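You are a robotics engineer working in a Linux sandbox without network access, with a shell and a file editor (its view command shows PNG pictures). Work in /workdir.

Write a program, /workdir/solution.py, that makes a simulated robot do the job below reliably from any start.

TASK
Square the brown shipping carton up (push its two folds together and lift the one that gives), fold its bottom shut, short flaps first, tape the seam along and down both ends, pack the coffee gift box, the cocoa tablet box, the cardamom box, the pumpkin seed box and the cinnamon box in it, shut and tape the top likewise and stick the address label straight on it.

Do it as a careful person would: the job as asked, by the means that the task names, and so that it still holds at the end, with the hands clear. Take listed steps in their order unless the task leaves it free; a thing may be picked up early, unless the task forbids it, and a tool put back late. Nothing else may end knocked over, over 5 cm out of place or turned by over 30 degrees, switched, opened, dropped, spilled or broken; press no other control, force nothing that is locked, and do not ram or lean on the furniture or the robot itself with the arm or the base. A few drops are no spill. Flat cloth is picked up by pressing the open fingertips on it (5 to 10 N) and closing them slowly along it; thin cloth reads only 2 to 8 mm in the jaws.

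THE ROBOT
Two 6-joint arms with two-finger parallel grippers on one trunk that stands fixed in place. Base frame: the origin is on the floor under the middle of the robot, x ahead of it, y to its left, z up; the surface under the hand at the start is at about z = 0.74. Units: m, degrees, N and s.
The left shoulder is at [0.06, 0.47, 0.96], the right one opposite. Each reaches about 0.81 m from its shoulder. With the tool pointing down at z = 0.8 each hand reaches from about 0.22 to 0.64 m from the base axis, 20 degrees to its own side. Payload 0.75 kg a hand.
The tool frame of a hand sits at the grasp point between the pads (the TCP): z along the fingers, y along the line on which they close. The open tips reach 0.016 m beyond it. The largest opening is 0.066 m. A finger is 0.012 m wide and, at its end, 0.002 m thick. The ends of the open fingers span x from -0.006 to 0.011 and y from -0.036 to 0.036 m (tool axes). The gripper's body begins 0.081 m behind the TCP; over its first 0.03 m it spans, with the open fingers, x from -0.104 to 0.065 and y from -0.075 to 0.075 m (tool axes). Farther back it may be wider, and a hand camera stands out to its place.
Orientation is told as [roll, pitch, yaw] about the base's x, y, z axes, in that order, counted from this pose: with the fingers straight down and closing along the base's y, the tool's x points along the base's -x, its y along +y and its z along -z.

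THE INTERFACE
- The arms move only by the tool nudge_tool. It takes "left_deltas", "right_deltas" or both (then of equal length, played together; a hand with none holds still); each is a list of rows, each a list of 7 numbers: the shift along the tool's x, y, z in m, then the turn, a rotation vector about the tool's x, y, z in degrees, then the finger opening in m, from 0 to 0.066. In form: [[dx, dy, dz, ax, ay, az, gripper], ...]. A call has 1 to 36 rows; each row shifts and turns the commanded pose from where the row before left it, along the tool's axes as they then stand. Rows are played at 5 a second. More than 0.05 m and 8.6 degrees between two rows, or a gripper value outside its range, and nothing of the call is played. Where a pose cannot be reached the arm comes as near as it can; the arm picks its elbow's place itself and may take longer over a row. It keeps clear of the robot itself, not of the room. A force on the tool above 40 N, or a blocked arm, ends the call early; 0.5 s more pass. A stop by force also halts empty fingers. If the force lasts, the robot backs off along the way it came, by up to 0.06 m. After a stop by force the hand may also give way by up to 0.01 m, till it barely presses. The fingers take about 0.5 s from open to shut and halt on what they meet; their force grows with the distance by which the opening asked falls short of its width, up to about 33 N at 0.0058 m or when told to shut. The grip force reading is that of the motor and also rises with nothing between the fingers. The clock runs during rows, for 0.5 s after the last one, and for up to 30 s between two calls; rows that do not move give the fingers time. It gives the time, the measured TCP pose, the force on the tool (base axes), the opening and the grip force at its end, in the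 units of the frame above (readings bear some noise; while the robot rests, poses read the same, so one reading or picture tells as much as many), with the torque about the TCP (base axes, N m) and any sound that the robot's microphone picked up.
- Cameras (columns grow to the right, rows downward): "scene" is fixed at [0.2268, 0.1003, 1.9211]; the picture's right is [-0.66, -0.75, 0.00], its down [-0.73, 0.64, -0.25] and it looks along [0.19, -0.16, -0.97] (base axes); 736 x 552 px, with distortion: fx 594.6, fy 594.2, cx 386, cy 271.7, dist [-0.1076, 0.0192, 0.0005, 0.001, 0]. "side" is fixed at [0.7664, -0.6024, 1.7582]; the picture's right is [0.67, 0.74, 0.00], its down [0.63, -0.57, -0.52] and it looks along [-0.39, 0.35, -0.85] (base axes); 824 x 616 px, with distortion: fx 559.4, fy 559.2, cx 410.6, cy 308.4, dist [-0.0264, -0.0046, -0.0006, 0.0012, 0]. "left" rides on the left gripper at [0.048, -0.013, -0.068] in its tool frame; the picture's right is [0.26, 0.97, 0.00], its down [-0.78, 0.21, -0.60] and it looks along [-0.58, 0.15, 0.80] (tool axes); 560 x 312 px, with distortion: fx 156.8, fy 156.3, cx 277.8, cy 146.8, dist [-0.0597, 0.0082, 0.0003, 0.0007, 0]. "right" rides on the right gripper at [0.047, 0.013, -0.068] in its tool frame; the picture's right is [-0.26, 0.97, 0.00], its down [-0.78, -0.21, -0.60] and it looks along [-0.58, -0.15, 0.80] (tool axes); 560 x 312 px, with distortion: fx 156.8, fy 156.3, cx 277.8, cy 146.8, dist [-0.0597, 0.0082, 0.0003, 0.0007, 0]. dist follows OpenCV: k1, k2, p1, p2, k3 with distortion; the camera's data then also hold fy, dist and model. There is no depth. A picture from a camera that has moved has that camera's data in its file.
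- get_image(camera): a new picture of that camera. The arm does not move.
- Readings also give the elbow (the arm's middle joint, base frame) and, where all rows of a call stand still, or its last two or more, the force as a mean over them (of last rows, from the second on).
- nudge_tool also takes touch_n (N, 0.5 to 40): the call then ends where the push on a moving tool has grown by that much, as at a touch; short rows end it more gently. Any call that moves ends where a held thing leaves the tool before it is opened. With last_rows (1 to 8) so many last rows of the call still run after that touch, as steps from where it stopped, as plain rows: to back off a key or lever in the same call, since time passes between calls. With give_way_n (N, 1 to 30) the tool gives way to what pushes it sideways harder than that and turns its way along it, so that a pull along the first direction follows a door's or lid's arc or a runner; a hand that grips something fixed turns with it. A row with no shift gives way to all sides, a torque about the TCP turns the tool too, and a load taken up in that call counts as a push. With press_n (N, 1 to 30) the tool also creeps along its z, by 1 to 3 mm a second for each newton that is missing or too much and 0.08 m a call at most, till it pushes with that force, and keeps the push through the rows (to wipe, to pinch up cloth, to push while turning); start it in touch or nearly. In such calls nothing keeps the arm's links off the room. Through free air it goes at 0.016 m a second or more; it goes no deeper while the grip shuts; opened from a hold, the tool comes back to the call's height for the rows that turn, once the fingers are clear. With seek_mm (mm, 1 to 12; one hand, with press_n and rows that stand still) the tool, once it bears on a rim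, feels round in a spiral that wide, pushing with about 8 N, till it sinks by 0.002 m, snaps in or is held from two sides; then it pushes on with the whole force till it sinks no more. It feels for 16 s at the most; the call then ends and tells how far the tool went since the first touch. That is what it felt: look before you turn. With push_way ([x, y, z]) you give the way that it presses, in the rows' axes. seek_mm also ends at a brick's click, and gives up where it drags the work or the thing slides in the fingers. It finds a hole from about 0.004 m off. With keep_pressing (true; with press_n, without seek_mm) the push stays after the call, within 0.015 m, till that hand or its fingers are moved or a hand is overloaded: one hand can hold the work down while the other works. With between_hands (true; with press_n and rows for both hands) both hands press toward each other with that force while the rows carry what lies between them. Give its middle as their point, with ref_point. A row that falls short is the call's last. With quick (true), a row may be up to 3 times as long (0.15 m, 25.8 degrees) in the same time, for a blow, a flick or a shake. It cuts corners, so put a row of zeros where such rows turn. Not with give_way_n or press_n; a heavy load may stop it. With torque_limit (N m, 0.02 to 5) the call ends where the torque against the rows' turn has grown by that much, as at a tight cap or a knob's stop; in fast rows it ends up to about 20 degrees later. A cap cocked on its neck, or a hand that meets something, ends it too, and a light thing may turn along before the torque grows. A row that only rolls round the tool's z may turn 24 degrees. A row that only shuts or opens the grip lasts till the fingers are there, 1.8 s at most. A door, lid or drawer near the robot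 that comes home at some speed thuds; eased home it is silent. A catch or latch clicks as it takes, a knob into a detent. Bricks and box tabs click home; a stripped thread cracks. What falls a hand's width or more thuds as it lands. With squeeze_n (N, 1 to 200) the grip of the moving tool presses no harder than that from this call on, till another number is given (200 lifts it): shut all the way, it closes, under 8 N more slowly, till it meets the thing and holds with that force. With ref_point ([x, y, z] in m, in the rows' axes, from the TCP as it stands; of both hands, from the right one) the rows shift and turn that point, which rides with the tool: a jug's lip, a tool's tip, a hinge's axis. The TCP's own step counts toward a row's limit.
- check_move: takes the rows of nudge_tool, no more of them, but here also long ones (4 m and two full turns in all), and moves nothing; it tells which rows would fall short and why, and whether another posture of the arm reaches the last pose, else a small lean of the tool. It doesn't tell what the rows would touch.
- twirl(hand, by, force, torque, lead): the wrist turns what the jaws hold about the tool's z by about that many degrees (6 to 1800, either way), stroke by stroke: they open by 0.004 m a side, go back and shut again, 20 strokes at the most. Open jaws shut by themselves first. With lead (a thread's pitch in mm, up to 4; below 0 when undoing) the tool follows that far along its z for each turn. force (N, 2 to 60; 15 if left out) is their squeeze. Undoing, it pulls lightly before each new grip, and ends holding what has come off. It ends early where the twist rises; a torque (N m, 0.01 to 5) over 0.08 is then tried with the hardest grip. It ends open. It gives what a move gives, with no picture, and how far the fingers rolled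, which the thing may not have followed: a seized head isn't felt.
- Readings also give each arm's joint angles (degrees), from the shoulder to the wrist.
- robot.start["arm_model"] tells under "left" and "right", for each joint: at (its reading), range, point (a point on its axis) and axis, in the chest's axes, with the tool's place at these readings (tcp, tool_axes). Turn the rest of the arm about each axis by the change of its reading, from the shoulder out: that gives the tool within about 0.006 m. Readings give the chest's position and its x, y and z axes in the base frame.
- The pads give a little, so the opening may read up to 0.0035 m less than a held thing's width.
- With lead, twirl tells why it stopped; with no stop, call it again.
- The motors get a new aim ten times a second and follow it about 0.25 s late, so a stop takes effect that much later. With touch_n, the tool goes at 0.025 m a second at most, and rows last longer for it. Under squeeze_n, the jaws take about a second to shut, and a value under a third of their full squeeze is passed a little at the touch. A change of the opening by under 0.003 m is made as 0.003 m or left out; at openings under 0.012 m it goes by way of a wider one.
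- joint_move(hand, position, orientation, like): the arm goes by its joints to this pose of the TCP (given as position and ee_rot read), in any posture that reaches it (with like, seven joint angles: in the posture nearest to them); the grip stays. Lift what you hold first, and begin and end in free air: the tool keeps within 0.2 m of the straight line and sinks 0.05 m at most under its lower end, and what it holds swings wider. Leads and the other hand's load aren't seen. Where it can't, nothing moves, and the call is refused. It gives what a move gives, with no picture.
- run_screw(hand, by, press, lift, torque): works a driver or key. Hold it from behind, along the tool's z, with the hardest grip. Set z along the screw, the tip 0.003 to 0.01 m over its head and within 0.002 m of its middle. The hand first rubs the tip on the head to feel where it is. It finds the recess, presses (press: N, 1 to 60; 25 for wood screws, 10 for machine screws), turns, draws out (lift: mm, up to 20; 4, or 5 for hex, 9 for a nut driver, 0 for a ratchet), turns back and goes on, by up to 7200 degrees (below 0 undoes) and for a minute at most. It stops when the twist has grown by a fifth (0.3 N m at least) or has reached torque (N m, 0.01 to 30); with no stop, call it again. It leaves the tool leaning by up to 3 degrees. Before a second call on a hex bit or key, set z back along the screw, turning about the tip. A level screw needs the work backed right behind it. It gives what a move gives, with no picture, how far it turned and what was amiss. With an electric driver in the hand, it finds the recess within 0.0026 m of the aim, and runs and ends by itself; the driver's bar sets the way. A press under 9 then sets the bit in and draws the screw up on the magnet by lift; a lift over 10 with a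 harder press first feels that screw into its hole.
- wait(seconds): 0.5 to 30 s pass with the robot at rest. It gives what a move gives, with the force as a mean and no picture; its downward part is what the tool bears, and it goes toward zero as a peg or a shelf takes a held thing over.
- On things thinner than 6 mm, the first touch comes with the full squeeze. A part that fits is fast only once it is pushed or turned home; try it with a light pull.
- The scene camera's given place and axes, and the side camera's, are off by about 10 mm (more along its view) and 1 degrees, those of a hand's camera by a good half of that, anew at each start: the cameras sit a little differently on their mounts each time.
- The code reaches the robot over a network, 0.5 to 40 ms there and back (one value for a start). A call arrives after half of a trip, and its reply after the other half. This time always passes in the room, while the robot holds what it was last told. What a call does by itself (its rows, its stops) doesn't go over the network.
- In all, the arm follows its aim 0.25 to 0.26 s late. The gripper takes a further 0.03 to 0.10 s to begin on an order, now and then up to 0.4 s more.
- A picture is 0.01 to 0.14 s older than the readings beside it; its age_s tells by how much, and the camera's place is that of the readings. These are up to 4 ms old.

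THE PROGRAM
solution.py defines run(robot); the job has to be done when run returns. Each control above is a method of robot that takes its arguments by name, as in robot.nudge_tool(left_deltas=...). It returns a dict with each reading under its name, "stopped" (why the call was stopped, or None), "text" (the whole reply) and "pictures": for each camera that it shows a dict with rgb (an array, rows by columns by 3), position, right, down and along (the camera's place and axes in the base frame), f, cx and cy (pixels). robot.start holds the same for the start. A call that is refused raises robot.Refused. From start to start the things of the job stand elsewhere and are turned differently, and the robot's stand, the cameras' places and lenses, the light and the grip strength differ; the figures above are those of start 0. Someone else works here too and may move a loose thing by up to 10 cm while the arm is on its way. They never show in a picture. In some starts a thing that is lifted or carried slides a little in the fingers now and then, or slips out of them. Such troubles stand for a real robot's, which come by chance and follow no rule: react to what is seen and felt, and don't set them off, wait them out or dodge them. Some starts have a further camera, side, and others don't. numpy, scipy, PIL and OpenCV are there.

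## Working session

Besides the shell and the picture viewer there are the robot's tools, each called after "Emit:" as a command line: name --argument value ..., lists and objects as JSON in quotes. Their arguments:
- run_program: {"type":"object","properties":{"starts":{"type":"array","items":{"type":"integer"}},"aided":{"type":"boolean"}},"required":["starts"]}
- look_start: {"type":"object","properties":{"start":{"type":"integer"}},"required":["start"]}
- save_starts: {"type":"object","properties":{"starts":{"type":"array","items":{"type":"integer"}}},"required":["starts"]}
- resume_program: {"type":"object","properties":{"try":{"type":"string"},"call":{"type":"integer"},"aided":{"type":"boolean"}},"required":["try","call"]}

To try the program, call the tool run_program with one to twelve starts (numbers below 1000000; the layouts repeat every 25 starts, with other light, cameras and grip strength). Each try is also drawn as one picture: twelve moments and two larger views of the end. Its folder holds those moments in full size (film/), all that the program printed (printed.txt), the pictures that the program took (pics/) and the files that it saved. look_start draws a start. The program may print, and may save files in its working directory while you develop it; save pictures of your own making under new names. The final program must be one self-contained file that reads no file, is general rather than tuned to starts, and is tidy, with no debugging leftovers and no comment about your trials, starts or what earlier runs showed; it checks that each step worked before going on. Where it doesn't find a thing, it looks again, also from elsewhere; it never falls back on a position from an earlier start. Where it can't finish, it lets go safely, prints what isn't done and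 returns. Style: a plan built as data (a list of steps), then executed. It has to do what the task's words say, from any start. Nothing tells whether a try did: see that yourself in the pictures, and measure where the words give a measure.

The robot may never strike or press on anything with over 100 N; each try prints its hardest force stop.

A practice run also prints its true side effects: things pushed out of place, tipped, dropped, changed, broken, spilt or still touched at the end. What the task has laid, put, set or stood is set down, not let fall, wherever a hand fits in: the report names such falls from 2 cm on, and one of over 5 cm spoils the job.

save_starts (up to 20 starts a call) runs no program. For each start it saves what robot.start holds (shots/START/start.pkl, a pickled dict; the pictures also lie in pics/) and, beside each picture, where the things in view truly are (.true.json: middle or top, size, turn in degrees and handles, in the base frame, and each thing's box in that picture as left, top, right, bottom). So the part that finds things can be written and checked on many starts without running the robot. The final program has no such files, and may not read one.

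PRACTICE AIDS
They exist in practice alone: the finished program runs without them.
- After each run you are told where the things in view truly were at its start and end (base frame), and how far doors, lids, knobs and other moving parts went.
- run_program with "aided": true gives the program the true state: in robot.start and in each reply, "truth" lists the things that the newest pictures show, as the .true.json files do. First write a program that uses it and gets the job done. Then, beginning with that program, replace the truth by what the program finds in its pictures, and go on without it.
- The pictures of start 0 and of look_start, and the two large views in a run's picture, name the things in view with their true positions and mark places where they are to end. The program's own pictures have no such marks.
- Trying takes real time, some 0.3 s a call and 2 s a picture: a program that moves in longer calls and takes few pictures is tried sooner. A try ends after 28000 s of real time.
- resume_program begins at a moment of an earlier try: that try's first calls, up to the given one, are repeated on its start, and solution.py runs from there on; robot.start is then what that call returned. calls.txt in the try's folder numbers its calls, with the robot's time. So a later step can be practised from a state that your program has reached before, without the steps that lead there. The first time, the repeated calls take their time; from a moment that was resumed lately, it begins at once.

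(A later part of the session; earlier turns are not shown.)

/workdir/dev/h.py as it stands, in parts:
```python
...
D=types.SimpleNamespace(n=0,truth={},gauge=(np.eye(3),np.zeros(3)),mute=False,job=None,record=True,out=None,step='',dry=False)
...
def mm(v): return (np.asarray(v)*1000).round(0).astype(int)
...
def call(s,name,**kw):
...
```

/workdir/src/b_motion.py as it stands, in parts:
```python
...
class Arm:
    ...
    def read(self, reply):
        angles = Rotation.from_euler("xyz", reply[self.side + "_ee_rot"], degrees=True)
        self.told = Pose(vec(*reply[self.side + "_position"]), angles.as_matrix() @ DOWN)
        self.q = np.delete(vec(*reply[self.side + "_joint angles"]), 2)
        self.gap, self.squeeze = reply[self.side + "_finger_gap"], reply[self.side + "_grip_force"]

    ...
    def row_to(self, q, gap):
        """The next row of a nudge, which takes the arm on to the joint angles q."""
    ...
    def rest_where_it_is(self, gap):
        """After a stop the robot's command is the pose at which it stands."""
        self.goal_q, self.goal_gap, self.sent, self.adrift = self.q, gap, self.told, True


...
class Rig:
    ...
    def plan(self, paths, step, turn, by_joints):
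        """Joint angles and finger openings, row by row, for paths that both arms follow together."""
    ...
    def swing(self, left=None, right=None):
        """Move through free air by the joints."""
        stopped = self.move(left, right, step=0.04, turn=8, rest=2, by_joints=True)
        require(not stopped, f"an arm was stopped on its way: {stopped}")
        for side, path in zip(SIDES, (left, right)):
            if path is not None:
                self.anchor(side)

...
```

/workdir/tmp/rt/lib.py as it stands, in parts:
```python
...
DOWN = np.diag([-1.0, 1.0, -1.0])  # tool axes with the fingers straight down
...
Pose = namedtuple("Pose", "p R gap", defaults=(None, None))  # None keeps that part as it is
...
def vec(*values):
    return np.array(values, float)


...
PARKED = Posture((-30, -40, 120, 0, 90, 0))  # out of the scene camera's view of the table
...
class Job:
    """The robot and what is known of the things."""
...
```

```bash
cd /workdir && ls runs | tail -8; cat tools/calls.py; cat tools/brief.py; cat dev/h.py
```

```text
112_start9
113_start11
114_start11
114_start16
114_start17
114_start18
114_start19
114_start20
"""python tools/calls.py run from to [thing...]: tips, forces and truth per call"""
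exec(open('/workdir/dev/h.py').read())
run=os.path.basename(glob.glob('/workdir/runs/%s*'%sys.argv[1])[0]); a,b=map(int,sys.argv[2:4]); D.record=False; D.out=sys.stdout
n0=max(m[0] for m in loadall('/workdir/runs/%s/marks.pkl'%run) if m[0]<=a); restore(None,run,n0); job=D.job
for n,k,r in loadall('/workdir/runs/%s/replies.pkl'%run):
    if not(n0<n<=b and r): continue
    take(r)
    if n<a or 'left_position' not in r: continue
    o=[]
    for arm in job.rig.arms.values(): arm.read(r); o+=['|',mm(arm.tips),'F',vec(*r[arm.side+'_contact_force']).round().astype(int),'%.4f'%arm.gap]
    for name in sys.argv[4:]:
        if name=='carton': C=ct(); o+=['th %.0f'%C['th'],mm(C['t']),'%.0f tilt %.0f'%(yaw_of(C['R'][:,0]),np.degrees(np.arccos(np.abs(C['R'][2]).max())))] if C else []; continue
        for key,t in D.truth.items():
            if name in key: o+=[mm(mine(t['centre'])),t['yaw'],t.get('tilt')]
    print(n,k[:5],*o,r.get('stopped') or '')
"""python tools/brief.py run [context lines]"""
import sys,glob,re,os
ctx=int(sys.argv[2]) if len(sys.argv)>2 else 6
for d in sorted(sum((glob.glob('/workdir/runs/%s*'%r) for r in sys.argv[1].split(',')),[]),key=lambda d:(d.split('_')[0],int(d.split('start')[-1]))):
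    if not os.path.exists(d+'/log.txt'): print(d,'no log'); continue
    L=[re.sub(r' +',' ',l.rstrip().replace('np.float64','').replace(' tilt=0','')).replace('[ ','[') for l in open(d+'/log.txt')]
    print('==',os.path.basename(d)); step=''; ev=[]; shown=-1
    for i,l in enumerate(L):
        if l.startswith('MARK'): step=l.split()[2]; at=l.split()[1]
        elif l.startswith(('TROUBLE','CRASH')):
            if ev: print('  ','; '.join(ev)); ev=[]
            print('  @',step,at)
            for x in L[max(i-ctx,shown+1):i+(12 if l[0]=='C' else 2)]:
                if not x.startswith('MARK'): print('    ',x[:165])
            shown=i+1
        elif l.startswith(('STOP','REFUSED','REACH')) or l.startswith('SND') and not(l.endswith('snap') and 'tape' in step): ev.append('%s:%s'%(step,re.sub(r'stopped in |the force on the tool passed its limit at|\(the read.*','',l)[:70]))
        elif l.startswith(('PRINT Not','PRINT The','PRINT While')): ev.append(l[6:50])
        elif l.startswith('lid') and float(l.split()[-1])<.85 and int(l.split()[1])>9: ev.append(l[:12])
        elif l.startswith(' confirm') and 'hand' in l and float(l.split()[-1])<.68: ev.append(l)
        elif l.startswith(' orange') and min(map(float,l[l.index('[')+1:l.index(']')].split()))<.11: ev.append(l)
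        elif l.startswith('label'): ev.append(re.sub(r'(\.\d\d)\d+',r'\1',l))
    print('  ','; '.join(ev),'| last',step)
"""development harness: builds src into one module, logs, records replies, checkpoints the job"""
import sys,glob,pickle,os,copy,types,time,json,traceback
_src=''.join(open(f).read() for f in sorted(glob.glob('/workdir/src/*.py')))
_path='/workdir/tmp/lib_%d.py'%os.getpid() if os.getcwd()=='/workdir' else os.path.abspath('lib.py')
if os.getcwd()!='/workdir': open(_path,'w').write(_src)
else:
    import linecache; linecache.cache[_path]=(len(_src),None,_src.splitlines(True),_path)
lib=types.ModuleType('lib'); sys.modules['lib']=lib; exec(compile(_src,_path,'exec'),lib.__dict__)
from lib import *
sys.path.insert(0,'/workdir/dev')
from truth import carton_truth,gun_truth
np.set_printoptions(precision=4,suppress=True,linewidth=200)
D=types.SimpleNamespace(n=0,truth={},gauge=(np.eye(3),np.zeros(3)),mute=False,job=None,record=True,out=None,step='',dry=False)
def log(*a):
    if D.out: print(*a,file=D.out); return
    with open('log.txt','a') as f: print(*a,file=f)
lib.log=log; lib.DRY=False
def mm(v): return (np.asarray(v)*1000).round(0).astype(int)
lib.mm=mm
def loadall(f):
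    o=[]; f=open(f,'rb')
    try:
        while 1: o.append(pickle.load(f))
    except EOFError: return o
def pack(r):
    r=dict(r); r['pictures']={k:{**p,'rgb':cv2.imencode('.png',p['rgb'])[1]} for k,p in r.get('pictures',{}).items()}; return r
def unpack(r):
    r=dict(r); r['pictures']={k:{**p,'rgb':cv2.imdecode(p['rgb'],1)} for k,p in r.get('pictures',{}).items()}; return r
def take(r):
    if 'truth' in r:
        T={t['name'].replace('brown shipping ',''):t for t in r['truth']}; has=any('flap' in k or 'wall' in k for k in T)
        D.truth={**{k:v for k,v in D.truth.items() if not(has and 'carton' in k)},**{k:v for k,v in T.items() if has or 'carton' not in k}}; D.stale=not has
_call=Rig.call
def call(s,name,**kw):
    D.n+=1; k=len(s.sounds)
    try: r=_call(s,name,**kw)
    except s.robot.Refused as e:
        log('REFUSED',D.n,name,str(e)[:100])
        if D.record: pickle.dump((D.n,name,None),open('replies.pkl','ab'))
        raise
    take(r)
    if 'left_position' in r: D.F=[vec(*r[k+'_contact_force']).round().astype(int) for k in SIDES]
    if D.record: pickle.dump((D.n,name,pack(r)),open('replies.pkl','ab'))
    if r.get('stopped'): log('STOP',D.n,r['stopped'][:90])
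    if [x for x in s.sounds[k:] if not(D.mute and x=='rip')]: log('SND',D.n,*s.sounds[k:])
    if 'out of reach' in r['text']: log('REACH',D.n)
    return r
Rig.call=call
Rig.__getstate__=lambda s:{k:v for k,v in s.__dict__.items() if k!='robot'}
def mark(name,step=None):
    if D.record: pickle.dump((D.n,name,step,pickle.dumps((D.job,D.gauge,D.truth))),open('marks.pkl','ab'))
    log('MARK',D.n,name)
lib.mark=mark
def restore(robot,run,call):
    n,name,step,blob=[m for m in loadall('/workdir/runs/%s/marks.pkl'%run) if m[0]==call][-1]
    D.job,D.gauge,D.truth=pickle.loads(blob); D.n=n; D.job.rig.robot=robot
    if type(robot).__name__=='Mock': robot.dry(D.job)
    return step
def setgauge():
    C=carton_truth(D.truth); c=D.job.carton
    if C: R=rot_z(c.yaw-yaw_of(C['R'][:,0])); D.gauge=R,c.centre-R@flat(C['t'])
def mine(p): return D.gauge[0]@vec(*p)+D.gauge[1]
def ct():
    C=carton_truth(D.truth)
    if C: C.update(R=D.gauge[0]@C['R'],t=mine(C['t']),c=mine(C['c']))
    return C
def angles(tag=''):
    if D.dry: return
    C=ct()
    if not C: return log(tag,D.n,'no truth')
    R=C['R']; up=abs(R[2,0])>.7
    log(tag,D.n,'STALE'*getattr(D,'stale',0),'th=%.0f'%C['th'],'c' if up else 'o',mm(C['c' if up else 't']),'yaw=%.1f'%yaw_of(R[:,1 if up else 0]),'tilt=%.0f'%np.degrees(np.arccos(abs(R[2,0 if up else 2]))),'roll=%.0f'%np.degrees(np.arccos(-R[2,0])),*['%s=%.0f'%(k,v) for k,v in sorted(C['fl'].items(),key=lambda kv:kv[0][::-1]) if abs(v)>3],'lag',*[mm(a.lag) for a in D.job.rig.arms.values()])
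lib.angles=angles
def forces(tag=''): log(tag,D.n,*[x for a,F in zip(D.job.rig.arms.values(),D.F) for x in('|',mm(a.tips),'lag',mm(a.lag),'F',F)])
lib.forces=forces
def snap(cam,tag=''):
    r=D.job.rig.call('get_image',camera=cam); cv2.imwrite('im%03d_%s_%s.png'%(D.n,tag,cam),r['pictures'][cam]['rgb'][:,:,::-1])
lib.snap=snap
def stepname(step):
    f=getattr(step,'func',step); k=getattr(step,'keywords',{})
    return f.__name__+('_'+k['name'][:4] if 'name' in k else '')
def logged(step,key,skip=None):
    def go(job,*a):
        if skip and skip(key): return
        name=stepname(step); mark(name,key); t0=time.process_time()
        try: step(job,*a)
        except Trouble as e: log('TROUBLE',D.n,name,e); angles('at'); D.troubles+=1; raise
        except Exception: log('CRASH',D.n,traceback.format_exc()[-700:]); D.troubles+=99; raise
        if name=='survey': setgauge(); calib(job)
        angles('done %.0fs'%(time.process_time()-t0))
        if name==D.upto: mark('end',key and (key[0],key[1]+1)); raise Halt()
    return go
class Halt(BaseException): pass
def drive(robot,source=None,upto=None,most=3):
    """run PLAN from its start or from the mark source=(run, call); gives up after so many troubles"""
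    D.upto=upto; D.troubles=0; first=[(0,0)]
    if source: first[0]=restore(robot,*source); job=D.job
    else: job=D.job=Job(robot); take(robot.start); D.record and pickle.dump((0,'start',pack(robot.start)),open('replies.pkl','ab'))
    lib.PLAN=[(n,[logged(st,(i,j),lambda key:key<first[0]) for j,st in enumerate(steps)]) for i,(n,steps) in enumerate(PLAN)]
    lib.survey=lib.PLAN[0][1][0]; rv=logged(review,None); lg=logged(let_go,None)
    def again(job): first[0]=(0,0) if not source else (first[0][0],0); rv(job)
    def leave(job):
        lg(job)
        if D.troubles>=most: raise Halt()
    lib.review=again; lib.let_go=leave; lib.print=lambda *a:(print(*a),log('PRINT',*a))
    try: log('PRINT','The carton is done' if all(carry_out(job,steps) for _,steps in lib.PLAN) else 'Not done')
    except Halt: pass
class Replay:
    """gives back the recorded replies of a run"""
    class Refused(Exception): pass
    def __init__(s,run,call=0):
        s.R={n:(name,r) for n,name,r in loadall('/workdir/runs/%s/replies.pkl'%run)}; s.start=unpack(s.R[0][1]) if 0 in s.R else None; s.n=call; D.record=False; D.out=sys.stdout; D.n=call
    def __getattr__(s,name):
        def f(**kw):
            s.n+=1
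            while s.R[s.n][0]!=name: s.n+=1
            if s.R[s.n][1] is None: raise s.Refused()
            return unpack(s.R[s.n][1])
        return f
def montage(ims,cols,name='m',scale=1):
    h=max(i.shape[0] for i in ims); w=max(i.shape[1] for i in ims); ims=list(ims)+[np.zeros((1,1,3),np.uint8)]*(-len(ims)%cols)
    P=[cv2.copyMakeBorder(np.uint8(i),0,h-i.shape[0],0,w-i.shape[1],0) for i in ims]
    M=np.vstack([np.hstack(P[i:i+cols]) for i in range(0,len(P),cols)])
    cv2.imwrite('/workdir/tmp/%s.png'%name,cv2.resize(M,None,fx=scale,fy=scale,interpolation=cv2.INTER_AREA)[:,:,::-1])
def draw(V,S,k=1):
    im=cv2.resize(np.uint8(V.rgb),None,fx=k,fy=k,interpolation=cv2.INTER_CUBIC); V.place()
    for sh in S:
        e=Sighting(V,sh,3)
        if not len(e.found): continue
        ok=np.zeros(len(e.found),bool); ok[e.found]=np.abs(e.misses())<1.2
        for p,o in zip(V.project(e.points()),ok): cv2.circle(im,tuple(((p+.5)*k).astype(int)),int(k>1),(0,255,0) if o else (255,0,255),-1)
    return im
lib.draw=draw
def calib(job):
    o=[]
    for n,sh in job.loose.items():
        t=D.truth.get(n) or D.truth.get('red '+n)
        if t:
            p=mine(t['handles'][0] if 'gun' in n else t['centre']); o.append('%s %s %.1f'%(n[:4],mm(sh.value[:2]-p[:2]),wrap(sh.yaw-t['yaw']-(0 if 'gun' in n else 90)-yaw_of(D.gauge[0][:,0]),180)))
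    log('  gauge',mm(mine((.45,0,0))-vec(.45,0,0))[:2],'%.2f'%yaw_of(D.gauge[0][:,0]),'edge %.3f'%job.near_edge,*o)
    for a in job.rig.arms.values(): log('  ',a.side,a.offsets.value.round(1),mm(a.seat.value[:3]),a.seat.value[3:5].round(1),mm(a.mount.value[:3]))
def report(job,shape,views,sightings):
    C=ct(); v=shape.value; e=''
    if C:
        up=abs(C['R'][2,0])>.7; e='err %s yaw %.1f th %.1f'%(mm(v[:2]-C['c' if up else 't'][:2]),wrap(v[2]-yaw_of(C['R'][:,1 if up else 0]),180),v[3]-C['th'])
    log('  seen',D.n,mm(v[:2]),v[2:].round(0).astype(int),e,'match',*['%.2f'%match([s]) for s in sightings])
    if D.record: cv2.imwrite('fit%03d.jpg'%D.n,np.vstack([cv2.resize(draw(views[0],[shape]),(560,420))]+[draw(V,[shape]) for V in views[1:]])[:,:,::-1])
lib.report=report
def seen(job,name,view,sightings):
    sh=job.loose[name]; t=D.truth.get(name) or D.truth.get('red '+name); e=''
    if t: p=mine(t['handles'][0] if 'gun' in name else t['centre']); e='err %s %.1f'%(mm(sh.value[:2]-p[:2]),wrap(sh.yaw-t['yaw']-(0 if 'gun' in name else 90)-yaw_of(D.gauge[0][:,0]),180))
    log('  over',D.n,name[:4],mm(sh.value[:2]),'%.0f'%sh.yaw,e,'match %.2f'%match(sightings))
    if D.record: cv2.imwrite('fit%03d.jpg'%D.n,draw(view,[sh],2)[:,:,::-1])
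lib.seen=seen
def confirmed(job,name,view,merit):
    if merit<.7 or view.arm: log('  confirm',D.n,name[:4],'hand' if view.arm else 'scene','%.2f'%merit)
lib.confirmed=confirmed
def keep(view):
    if D.record: cv2.imwrite('tape%03d.jpg'%D.n,np.uint8(view.rgb)[:,:,::-1])
lib.keep=keep
def truegun():
    """roller and axes of the gun in the right hand"""
    t=gun_truth(D.truth)
    if not t or D.dry: return None,None
    d=D.gauge[0]@t['d']; z=-D.job.rig.right.pose.R[:,2]; z=unit(z-d*(d@z)); G=np.c_[d,np.cross(z,d),z]@rot_z(-10.2)
    return mine(t['h'])+G@ROLLER,G
def inhand(tag=''):
    r,G=truegun(); a=D.job.rig.right; P=a.pose
    if r is not None: log(tag,D.n,'roller in hand',mm((r-P.p)@P.R),'turn',rotvec(P.R.T@G@DOWN@rot_z(180)).round(1),'gap',a.gap,'lag',mm(a.lag),a.q.round(0).astype(int))
lib.inhand=inhand
def rolled(tag,want):
    r,G=truegun(); C=ct(); a=D.job.rig.right; site=D.job.site
    if r is None or not C: return
    t=heading(yaw_of(C['R'][:,1])); t=t*np.sign(t@site.along); M=np.array([t,np.cross(t,Z),Z]); x=-G[:,0]
    log(tag,D.n,'want',mm(want[:2]),want[2],'true',mm(M@(r-C['c'])),'al %.0f'%np.degrees(np.arctan2(x[2],x@t)),'ax',np.degrees(M@G[:,2])[[0,2]].round().astype(int),'lag',mm(M@a.lag),'slid',mm(M@(C['c']-site.centre))[:2],'%.1f'%wrap(yaw_of(t)-site.yaw),'fl',*['%.0f'%v for k,v in sorted(C['fl'].items()) if k[0] in 'fb' and v>20],'rips',D.job.rig.sounds.count('rip'))
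lib.rolled=rolled; D.mute=True
def boxlog(name,arm,tag):
    if D.dry: return
    t=D.truth.get(name); C=ct(); site=D.job.site; M=np.array([site.along,site.across,Z]); o=[]
    if t:
        c=mine(t['centre']); P=arm.pose
        o=['hand',mm((c-P.p)@P.R),'tilt',t.get('tilt')]+(['at',mm(M@(c-site.centre-FLOOR*Z)),'yaw %.0f'%wrap(t['yaw']-90+yaw_of(D.gauge[0][:,0])-site.yaw,180)] if tag!='lifted' else [])
    if C and tag not in('lifted','over'): o+=['slid',mm(M@(C['c']-site.centre))[:2],*['%s=%.0f'%(k,v) for k,v in C['fl'].items() if k[1]=='t' and abs(v)>3]]
    log('  ',name[:4],tag,D.n,*o,'lag',mm(M@arm.lag),'gap',arm.gap)
lib.boxlog=boxlog
def labellog(tag):
    if D.dry: return
    t=D.truth.get('address label'); f=D.truth.get('label feeder'); a=D.job.rig.left; site=D.job.site; M=np.array([site.along,site.across,Z])
    if t: c=mine(t['centre']); log('  label',tag,D.n,'hand',mm((c-a.tips)@a.pose.R),'site',mm(M@(c-site.at(0,0,LONG_HINGE))),'yaw',t['yaw'],'tilt',t['tilt'],'z',t['foot_top_z'],'size',t['size'],'feeder',f and (mm(f['centre'][:2]),f['yaw']),'gap',a.gap,'lag',mm(a.lag),mm(D.job.rig.right.lag))
    else: log('  label',tag,'unseen')
lib.labellog=labellog
exec(open('/workdir/dev/clash.py').read())
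def views_at(run,call,count=3):
    """job and the last pictures up to that call, offline"""
    run=os.path.basename(glob.glob('/workdir/runs/%s*'%run)[0]); D.record=False; D.out=sys.stdout
    n0=max(m[0] for m in loadall('/workdir/runs/%s/marks.pkl'%run) if m[0]<call); restore(None,run,n0); job=D.job
    RR=[x for x in loadall('/workdir/runs/%s/replies.pkl'%run) if n0<x[0]<=call and x[2]]; want=[n for n,k,r in RR if k=='get_image'][-count:]; V=[]
    for n,k,r in RR:
        take(r)
        if 'left_position' in r:
            for a in job.rig.arms.values(): a.read(r)
        if n in want: (cam,p),=unpack(r)['pictures'].items(); V.append(job.eyes.view(cam,p))
    return job,V
def trueshape():
    C=ct(); up=C['R'][2,0]; e='b' if up<0 else 't'; yaw=yaw_of(C['R'][:,1]*(1 if up<0 else -1)); o='fbrl' if up<0 else 'fblr'
    return Site(flat(C['c']),yaw,ON_FLAPS if up<0 else ON_BOTTOM,C['th'] if up<0 else 180-C['th']),[C['fl'].get(w+e,0) for w in o]
def wedgelog():
    if D.dry: return
    C=ct(); site=D.job.site; a=D.job.rig.right
    if not C: return
    t=heading(yaw_of(C['R'][:,1])); t=t*np.sign(t@site.along); M=np.array([t,np.cross(t,Z),Z])
    log('   right tips',mm(M@(a.tips-C['c'])-SHORT_HINGE*Z),'lag',mm(M@a.lag),'slid',mm(M@(C['c']-site.centre))[:2],'%.1f'%wrap(yaw_of(t)-site.yaw))
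lib.wedgelog=wedgelog
```

```bash
cd /workdir && python tools/calls.py 114_start11 36 66 carton 2>&1 | cut -c1-220; sed -n 1,60p runs/114_start11/log.txt | cut -c1-200
```

```text
36 nudge | [323 296 771] F [-1  2 -7] 0.0400 | [ 346 -103  775] F [-6 -7  3] 0.0400 th 2 [346 184 742] 3 tilt 0 
37 nudge | [324 318 742] F [ 4 -2  4] 0.0400 | [ 347 -124  739] F [-1  0  9] 0.0397 th 2 [346 184 742] 3 tilt 0 
38 nudge | [325 300 744] F [2 4 8] 0.0400 | [ 348 -111  741] F [ 7 -5  4] 0.0397 th 2 [346 181 742] 3 tilt 0 
39 nudge | [326 288 749] F [-3  3 -2] 0.0400 | [340 -91 747] F [ 0 -4 -5] 0.0400 th 2 [342 201 744] 2 tilt 1 
40 nudge | [327 287 749] F [-2  1 -4] 0.0650 | [339 -88 748] F [ 0  0 -5] 0.0400 th 2 [335 204 742] 3 tilt 0 
41 nudge | [326 296 770] F [ 8 -3 -8] 0.0650 | [339 -87 749] F [ 2  1 -5] 0.0400 th 2 [335 205 742] 3 tilt 0 
42 nudge | [ 323  297 1021] F [ 1  0 -7] 0.0650 | [340 -86 751] F [ 2  1 -4] 0.0400 th 2 [335 206 742] 4 tilt 0 
43 nudge | [ 323  297 1022] F [ 2 -1 -6] 0.0650 | [341 -85 751] F [ 4  4 -4] 0.0650 th 2 [335 207 742] 3 tilt 0 
44 nudge | [ 323  297 1022] F [ 2  0 -4] 0.0650 | [339 -94 771] F [ 6  7 -8] 0.0650 th 2 [335 207 742] 3 tilt 0 
45 nudge | [ 324  297 1024] F [ 4 -2 -3] 0.0650 | [ 341  -94 1022] F [ 0  1 -6] 0.0650 th 2 [335 207 742] 3 tilt 0 
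46 nudge | [ 213  564 1068] F [4 3 2] 0.0650 | [ 220 -555 1065] F [ 4 -3  3] 0.0650 th 2 [335 207 742] 3 tilt 0 
47 nudge | [ 287  311 1076] F [-6  5 -5] 0.0650 | [ 289 -351 1074] F [-4 -3 -6] 0.0650 th 2 [335 207 742] 3 tilt 0 
51 nudge | [ 214  563 1068] F [5 0 6] 0.0650 | [ 220 -554 1065] F [ 6 -2  5] 0.0650 th 2 [335 207 742] 3 tilt 0 
52 nudge | [ 214  563 1068] F [5 2 6] 0.0650 | [ 220 -554 1065] F [ 5 -2  5] 0.0650 th 2 [335 207 742] 3 tilt 0 
53 nudge | [312 314 864] F [0 0 5] 0.0400 | [334 -76 859] F [-6 -9  1] 0.0400 th 2 [335 207 742] 3 tilt 0 
54 nudge | [313 318 774] F [ 3 -1  6] 0.0400 | [335 -79 776] F [0 2 5] 0.0400 th 2 [335 207 742] 3 tilt 0 
55 nudge | [311 321 770] F [ 1 -2  5] 0.0400 | [335 -80 776] F [0 1 4] 0.0400 th 2 [335 207 742] 3 tilt 0 
56 nudge | [310 344 738] F [ 2 -1  8] 0.0398 | [ 336 -101  739] F [-1  0  7] 0.0398 th 2 [335 207 742] 3 tilt 0 
57 nudge | [312 339 739] F [ 0 -5  2] 0.0400 | [337 -92 740] F [-1  1  1] 0.0400 th 2 [335 207 742] 3 tilt 0 stopped in row 4 (left hand): the force on the tool passed its limit at 40 N (the readings are from after the s
58 nudge | [317 329 742] F [ 3 18 -1] 0.0400 | [338 -84 745] F [  9 -11  -5] 0.0400 th 2 [338 207 743] 3 tilt 0 
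59 nudge | [317 329 742] F [ 1  9 -2] 0.0400 | [338 -69 814] F [  1 -11  -5] 0.0400 th 26 [338 206 743] 3 tilt 0 
60 nudge | [423 197 800] F [-12   8   3] 0.0403 | [437 -63 911] F [-9 -8  7] 0.0402 th 98 [439  77 773] 1 tilt 15 
61 nudge | [413 335 745] F [-3  0  1] 0.0400 | [437 -46 913] F [8 8 7] 0.0403 th 85 [439  91 742] 1 tilt 0 stopped in row 17 (right hand): the force on the tool passed its limit at 40 N (the readings are from after the s
62 nudge | [411 377 892] F [ 0  0 -7] 0.0400 | [ 431 -104 1058] F [ 1  1 -7] 0.0400 th 29 [439 109 742] 1 tilt 0 
63 nudge | [ 289  310 1076] F [ 1  0 -6] 0.0659 | [ 293 -354 1079] F [7 4 3] 0.0659 th 29 [439 109 742] 1 tilt 0 
64 joint | [ 288  311 1077] F [-2  1 -4] 0.0659 | [ 293 -354 1079] F [8 3 3] 0.0659 th 29 [439 109 742] 1 tilt 0 
65 joint | [ 288  310 1077] F [-3  1 -4] 0.0659 | [ 290 -352 1077] F [6 2 3] 0.0659 th 29 [439 109 742] 1 tilt 0 
MARK 0 survey
  confirm 4 tape scene 0.00
  confirm 4 addr scene 0.00
  confirm 4 coff scene 0.16
  confirm 4 card scene 0.17
  confirm 4 pump scene 0.15
  confirm 4 cinn scene 0.14
  confirm 4 coco scene 0.17
  gauge [0 7] 0.67 edge 0.216 tape [ 4 -1] 0.6 addr [-2 -2] 0.3 coff [ 0 -3] 2.7 card [-2 -4] -0.1 pump [ 0 -1] 0.9 cinn [-2 -1] -1.2 coco [-2 -3] 0.3
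   left [-1.1 -0.5  0.1  1.6 -0.2  3.9] [-6  5 -3] [-0.1  0.4] [ 5 -1 -1]
   right [ 0.4 -0.4 -0.2  0.6  1.5 -0.4] [ 4  3 -7] [ 0.1 -0.2] [-6 -1 -5]
done 32s 31 STALE th=2 o [346 184 742] yaw=2.9 tilt=0 roll=90 lag [-2 -1  4] [-2  0 -1]
MARK 31 make_room
done 0s 31 STALE th=2 o [346 184 742] yaw=2.9 tilt=0 roll=90 lag [-2 -1  4] [-2  0 -1]
MARK 31 open_carton
push 39 | [326 288 749] lag [ 0 -2  4] F [-3  3 -2] | [340 -91 747] lag [ 1 -4 -5] F [ 0 -4 -5]
TROUBLE 39 open_carton the fingers have slipped over the carton's folds
at 39  th=2 o [342 201 744] yaw=2.3 tilt=1 roll=90 lag [ 0 -2  4] [ 1 -4 -5]
PRINT Trouble: the fingers have slipped over the carton's folds
MARK 39 let_go
done 0s 46 STALE th=2 o [335 207 742] yaw=3.0 tilt=0 roll=90 lag [-4 -3  3] [-2 -1  2]
MARK 46 review
  seen 50 [334 206] [3 3 0 0 0 0] err [-1  0] yaw 0.1 th 0.8 match 0.67 0.71 0.87
  seen 50 [334 206] [3 3 0 0 0 0] err [-1  0] yaw 0.1 th 0.8 match 0.67 0.71 0.87
  seen 50 [334 206] [3 3 0 0 0 0] err [-1  0] yaw 0.1 th 0.9 match 0.67 0.71 0.87
done 5s 51 STALE th=2 o [335 207 742] yaw=3.0 tilt=0 roll=90 lag [-3 -4  4] [-2  0  2]
MARK 51 make_room
done 0s 51 STALE th=2 o [335 207 742] yaw=3.0 tilt=0 roll=90 lag [-3 -4  4] [-2  0  2]
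MARK 51 open_carton
STOP 57 stopped in row 4 (left hand): the force on the tool passed its limit at 40 N (the readings
push 58 | [317 329 742] lag [ 3 14 -2] F [ 3 18 -1] | [338 -84 745] lag [ 10 -20  -8] F [  9 -11  -5]
lift 59 | [317 329 742] lag [ 2 11 -2] F [ 1  9 -2] | [338 -69 814] lag [ 12 -10   1] F [  1 -11  -5]
wide 60 | [423 197 800] lag [ 5 10  0] F [-12   8   3] | [437 -63 911] lag [ 6  0 21] F [-9 -8  7]
wide 60  th=98 o [439  77 773] yaw=0.7 tilt=15 roll=90 lag [ 5 10  0] [ 6  0 21]
STOP 61 stopped in row 17 (right hand): the force on the tool passed its limit at 40 N (the readin
  seen 68 [438 110] [ 0 30  0  0  0  0] err [-1  1] yaw -0.3 th 0.5 match 0.76 0.78 0.72
  seen 68 [438 110] [ 0 30  0  0  0  0] err [-1  1] yaw -0.3 th 0.5 match 0.76 0.78 0.72
done 3s 68  th=29 o [439 109 742] yaw=0.7 tilt=0 roll=90 lag [-2  1  3] [ 0 -2  3]
MARK 68 stand_carton_up
pinch 0.0026 71  th=22 o [469 125 795] yaw=1.8 tilt=24 roll=66 bb=-8 lag [-1  0  5] [-1 -1 -7]
hang [330  70   0] 72  th=48 c [332  87 895] yaw=99.0 tilt=8 roll=8 bb=-6 lag [-1  0  5] [ 4 -3 -2]
up 0.025 73  th=48 c [331  86 889] yaw=99.5 tilt=8 roll=8 bb=-6 lag [-1  0  5] [ 2 -2  7]
  seen 79 [331  94] [97 47 -2 -5 -2  0] err [-2  1] yaw -0.2 th -0.0 match 0.66 0.67 0.46
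  seen 79 [331  94] [97 47 -1 -5 -2  0] err [-2  1] yaw -0.2 th 0.0 match 0.65 0.67 0.47
  seen 79 [389 224] [ 5 30  0  0  0  0] err [ 55 131] yaw 87.8 th -17.7 match 0.31 0.00 0.01
done 3s 79  th=47 c [333  93 876] yaw=97.4 tilt=0 roll=0 bb=-5 lag [-1  0  5] [ 2 -5 -2]
MARK 79 square_carton
stage 85  th=88 c [413  26 887] yaw=93.1 tilt=2 roll=2 bb=-5 lag [-1  2  0] [ 2 -1 -7]
stage 86  th=135 c [410  23 888] yaw=90.5 tilt=3 roll=3 bb=-5 lag [-4 -2  1] [ 5 -2 -6]
stage 87  th=89 c [414  25 889] yaw=92.0 tilt=1 roll=1 bb=-4 lag [ 2  3 -2] [ 1 -1 -2]
  seen 94 [414  23] [92 88 -2 -5  0 -1] err [-3 -1] yaw -0.1 th -0.3 match 0.79 0.54 0.45
  seen 94 [414  23] [92 88 -2 -5  0 -1] err [-3 -1] yaw -0.1 th -0.3 match 0.79 0.54 0.45
done 2s 94  th=89 c [417  23 876] yaw=92.2 tilt=0 roll=0 bb=-4 lag [0 2 2] [ 1 -1  1]
MARK 94 fold_bottom_short_flaps
in 99  th=88 c [415  22 876] yaw=92.8 tilt=0 roll=0 bb=-4 lb=79 rb=79 lag [2 0 7] [ 4 -1  7]
out 101  th=88 c [414  22 876] yaw=92.8 tilt=0 roll=0 bb=-4 lb=39 rb=39 lag [ 1 -2  0] [3 1 0]
deep 106  th=88 c [412  22 876] yaw=92.9 tilt=0 roll=0 bb=-4 lb=172 rb=172 lag [-4 -8 -1] [-5  9  4]
  seen 112 [412  22] [ 93  88  -3  -4 100  95] err [-1 -1] yaw -0.2 th 0.2 match 0.91 0.72 0.61
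lid 84 0.9369801
lid 84 0.99916327
```

```bash
cd /workdir && cat > solution.py <<'EOF'
exec(open('/workdir/dev/h.py').read())
def run(robot):
    D.record=False; D.out=sys.stdout
    job=D.job=Job(robot); rig=job.rig
    def show(t): print(t,*[x for a in rig.arms.values() for x in ('|',mm(a.told.p),'sent',mm(a.sent.p))])
    for trial in range(2):
        rig.swing(Pose(vec(0.33,0.3,0.80),DOWN,0.04),Pose(vec(0.40,-0.35,0.95),DOWN,0.04)); show('ready')
        rows=rig.plan({'left':[Pose(vec(0.33,0.3,0.62),DOWN,0.04)],'right':[Pose(vec(0.40,-0.17,0.95),DOWN,0.04)]},0.01,5,False)
        deltas={s+'_deltas':[rig.arms[s].row_to(*r) for r in part] for s,part in rows.items()}
        r=rig.call('nudge_tool',**deltas); print(len(rows['left']),r['text'][:600]); show('stop')
        rig.call('wait',seconds=1); show('wait')
        rig.call('nudge_tool',left_deltas=[[0,0,0,0,0,0,.04]]*3,right_deltas=[[0,0,0,0,0,0,.04]]*3); show('zero')
        rig.call('nudge_tool',left_deltas=[[0,0,-.02,0,0,0,.04]]*3,right_deltas=[[0,0,-.02,0,0,0,.04]]*3); show('up60')
        rig.call('nudge_tool',left_deltas=[[0,0,0,0,0,0,.04]]*3,right_deltas=[[0,0,.02,0,0,0,.04]]*3); show('down60')
        for a in rig.arms.values(): a.rest_where_it_is(.04)
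        rig.swing(PARKED,PARKED)
EOF
```

```text
(no output)
```

Emit:
run_program --starts '[0]' --aided true

```text
start 0: the program ran to its end; ended at 31 s after 20 calls; force stops 2, the hardest at 51 N; side effects: none; picture: runs/115_start0/film.png
truly, at the start (base frame, m): coffee gift box middle [0.403, 0.417, 0.76], turned -174.0 degrees; brown shipping carton inside top [0.425, -0.035, 0.828], turned -90.0 degrees; cocoa tablet box middle [0.345, 0.258, 0.758], turned -48.0 degrees; cardamom box middle [0.481, 0.371, 0.755], turned 174.0 degrees; pumpkin seed box middle [0.378, -0.599, 0.756], turned -132.0 degrees; cinnamon box middle [0.569, -0.592, 0.754], turned 11.0 degrees; address label middle [0.58, 0.21, 0.815], turned -90.0 degrees; brown shipping carton back bottom flap middle [0.376, -0.205, 0.752], turned to 0.0 degrees (shut 90.0, open 0.0); brown shipping carton left bottom flap middle [0.38, 0.0, 0.749], turned to 0.0 degrees (shut 90.0, open 0.0); brown shipping carton right bottom flap middle [0.38, -0.24, 0.745], turned to -0.0 degrees (shut 90.0, open 0.0); brown shipping carton back wall middle [0.47, -0.205, 0.752], turned to 178.0 degrees (shut 90.0, open 0.0); brown shipping carton right wall middle [0.47, -0.24, 0.745], turned to 2.0 degrees (shut 90.0, open 0.0); brown shipping carton front bottom flap middle [0.376, -0.035, 0.742], turned to 0.0 degrees (shut 90.0, open 0.0); brown shipping carton left wall middle [0.47, 0.0, 0.749], turned to 2.0 degrees (shut 90.0, open 0.0); brown shipping carton back top flap middle [0.564, -0.205, 0.752], turned to 0.0 degrees (shut 90.0, open 0.0); brown shipping carton right top flap middle [0.56, -0.24, 0.745], turned to -0.0 degrees (shut 90.0, open 0.0)
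truly, at the end (base frame, m): coffee gift box middle [0.403, 0.417, 0.76], turned -174.0 degrees; brown shipping carton inside top [0.425, -0.035, 0.828], turned -90.0 degrees; cocoa tablet box middle [0.362, 0.245, 0.758], turned -46.0 degrees; cardamom box middle [0.481, 0.371, 0.755], turned 174.0 degrees; pumpkin seed box middle [0.378, -0.599, 0.756], turned -132.0 degrees; cinnamon box middle [0.569, -0.592, 0.754], turned 11.0 degrees; address label middle [0.58, 0.21, 0.815], turned -90.0 degrees; red tape gun middle [0.479, -0.428, 0.769], turned 5.0 degrees
truly, parts that move: brown shipping carton back bottom flap turns from 90 (shut) to 0 (open) degrees: 0 at the start, 0 to 0 on the way, 0 at the end; brown shipping carton left bottom flap turns from 90 (shut) to 0 (open) degrees: 0 at the start, 0 to 0 on the way, 0 at the end; brown shipping carton right bottom flap turns from 90 (shut) to 0 (open) degrees: -0 at the start, -0 to -0 on the way, -0 at the end; brown shipping carton back wall turns from 90 (shut) to 0 (open) degrees: 178 at the start, 178 to 178 on the way, 178 at the end; brown shipping carton right wall turns from 90 (shut) to 0 (open) degrees: 2 at the start, 2 to 2 on the way, 2 at the end; brown shipping carton front bottom flap turns from 90 (shut) to 0 (open) degrees: 0 at the start, 0 to 0 on the way, 0 at the end; brown shipping carton left wall turns from 90 (shut) to 0 (open) degrees: 2 at the start, 2 to 2 on the way, 2 at the end; brown shipping carton back top flap turns from 90 (shut) to 0 (open) degrees: 0 at the start, 0 to 0 on the way, 0 at the end
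ready | [330 301 804] sent [333 299 809] | [ 400 -351  955] sent [ 400 -351  960]
STOP 4 stopped in row 5 (left hand): the force on the tool passed its limit at 47 N (the readings
19 time_s: 5.9
left_position: [0.3371, 0.2963, 0.7919]
left_ee_rot: [-1.3, -2.2, -0.4]
left_contact_force: [-0.8, 0.6, 3.5]
left_ft_torque: [-0.05, 0.12, -0.02]
left_finger_gap: 0.0399
left_grip_force: 0.0
left_joint angles: [32.1, 15.9, 0.0, 127.5, -0.1, 34.1, 31.8]
left_elbow: [0.1781, 0.3959, 1.2319]
right_position: [0.3997, -0.3275, 0.9472]
right_ee_rot: [-0.2, 0.4, -0.3]
right_contact_force: [8.0, 3.6, 0.5]
right_ft_torque: [-0.05, 0.24, -0.02]
right_finger_gap: 0.0399
right_grip_force: 0.1
right_joint angles: [22.8, 5.7, 0.0, 104.9, 0.0, 69.9, 23.1]
right_elbow: [0.1421, -0.435, 1.2529]
lef
stop | [337 296 792] sent [334 298 621] | [ 400 -328  947] sent [ 401 -168  956]
wait | [337 296 792] sent [334 298 621] | [ 400 -328  947] sent [ 401 -168  956]
zero | [337 296 792] sent [334 298 621] | [ 399 -328  947] sent [ 401 -168  956]
up60 | [332 300 842] sent [334 298 621] | [ 398 -328  998] sent [ 401 -168  956]
down60 | [332 300 843] sent [334 298 621] | [ 401 -327  956] sent [ 401 -168  956]
ready | [327 300 800] sent [329 300 800] | [ 400 -352  948] sent [ 403 -348  954]
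STOP 13 stopped in row 8 (left hand): the force on the tool passed its limit at 51 N (the readings
19 time_s: 21.1
left_position: [0.3284, 0.2997, 0.7569]
left_ee_rot: [0.0, 0.2, -1.4]
left_contact_force: [-0.1, 1.2, 6.9]
left_ft_torque: [-0.25, -0.11, -0.11]
left_finger_gap: 0.0395
left_grip_force: 0.2
left_joint angles: [32.3, 22.1, 0.0, 127.8, 0.3, 30.4, 30.6]
left_elbow: [0.2019, 0.3803, 1.216]
right_position: [0.4, -0.2973, 0.9465]
right_ee_rot: [-0.4, 0.7, -0.3]
right_contact_force: [7.7, 3.6, 1.4]
right_ft_torque: [-0.02, 0.26, -0.04]
right_finger_gap: 0.0399
right_grip_force: 0.0
right_joint angles: [26.9, 8.3, 0.0, 101.6, 0.0, 71.0, 27.2]
right_elbow: [0.151, -0.4241, 1.248]
left join
stop | [328 300 757] sent [333 297 621] | [ 400 -297  946] sent [ 401 -168  956]
wait | [328 300 757] sent [333 297 621] | [ 400 -298  946] sent [ 401 -168  956]
zero | [328 300 757] sent [333 297 621] | [ 400 -298  946] sent [ 401 -168  956]
up60 | [324 302 809] sent [333 297 621] | [ 398 -300  998] sent [ 401 -168  956]
down60 | [325 302 810] sent [333 297 621] | [ 400 -300  956] sent [ 401 -168  956]
```

```bash
cd /workdir && cat runs/*/log.txt 2>/dev/null | grep '^STOP' | sed -E 's/STOP [0-9]+ //; s/[0-9]+/N/g' | cut -c1-80 | sort | uniq -c | sort -rn | head; grep -h '^STOP' runs/10[5-9]*/log.txt runs/11*/log.txt | wc -l;  grep -B3 '^STOP' runs/10[5-9]*/log.txt runs/11[0-4]*/log.txt | grep -E 'STOP|MARK' | cut -c1-140; cat tools/sub.py
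```

```text
     26 stopped in row N (right hand): the force on the tool passed its limit at N N (th
     25 stopped in row N (left hand): the force on the tool passed its limit at N N (the
     11 stopped in row N (right hand): the arm was blocked (hand on something outside); 
     10 stopped in row N (right hand): the arm was blocked; the commanded pose is now th
      3 stopped in row N (right hand): the held thing left the tool; the commanded pose 
      3 stopped in row N (left hand): the held thing left the tool; the commanded pose i
      2 stopped in row N (right hand): the arm was blocked (hand on the other arm); the 
      1 stopped in row N (left hand): the arm was blocked; the commanded pose is now the
      1 stopped in row N (left hand): the arm was blocked (hand on something outside); t
9
runs/105_start2/log.txt-MARK 42 open_carton
runs/105_start2/log.txt:STOP 51 stopped in row 7 (left hand): the force on the tool passed its limit at 40 N (the readings
runs/105_start5/log.txt-MARK 232 pack_box_coco
runs/105_start5/log.txt:STOP 241 stopped in row 2 (left hand): the force on the tool passed its limit at 44 N (the readings
runs/105_start5/log.txt:STOP 242 stopped in row 4 (left hand): the force on the tool passed its limit at 57 N (the readings
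runs/105_start5/log.txt-MARK 255 pack_box_coco
runs/105_start5/log.txt:STOP 265 stopped in row 4 (left hand): the force on the tool passed its limit at 49 N (the readings
runs/105_start5/log.txt-MARK 275 pack_box_coco
runs/105_start5/log.txt:STOP 283 stopped in row 4 (left hand): the force on the tool passed its limit at 50 N (the readings
runs/109_start5/log.txt-MARK 448 put_gun_back
runs/109_start5/log.txt:STOP 453 stopped in row 16 (right hand): the held thing left the tool; the commanded pose is now th
runs/111_start3/log.txt:STOP 237 stopped in row 5 (left hand): the held thing left the tool; the commanded pose is now the 
runs/114_start11/log.txt-MARK 51 make_room
runs/114_start11/log.txt-MARK 51 open_carton
runs/114_start11/log.txt:STOP 57 stopped in row 4 (left hand): the force on the tool passed its limit at 40 N (the readings
runs/114_start11/log.txt:STOP 61 stopped in row 17 (right hand): the force on the tool passed its limit at 40 N (the readin
def sub(f,a,b,n=1):
    f='/workdir/src/'+f if '/' not in f else f
    s=open(f).read(); assert s.count(a)>=1,(f,a); assert n==0 or s.count(a)==1,('many',f,a); open(f,'w').write(s.replace(a,b))
def redef(f,name,new):
    """replace a top-level function"""
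    import re
    f='/workdir/src/'+f; s=open(f).read(); i=s.index('def %s('%name); m=re.search(r'\n\n\n',s[i:])
    open(f,'w').write(s[:i]+new.strip('\n')+(s[i+m.start():] if m else '\n'))
```

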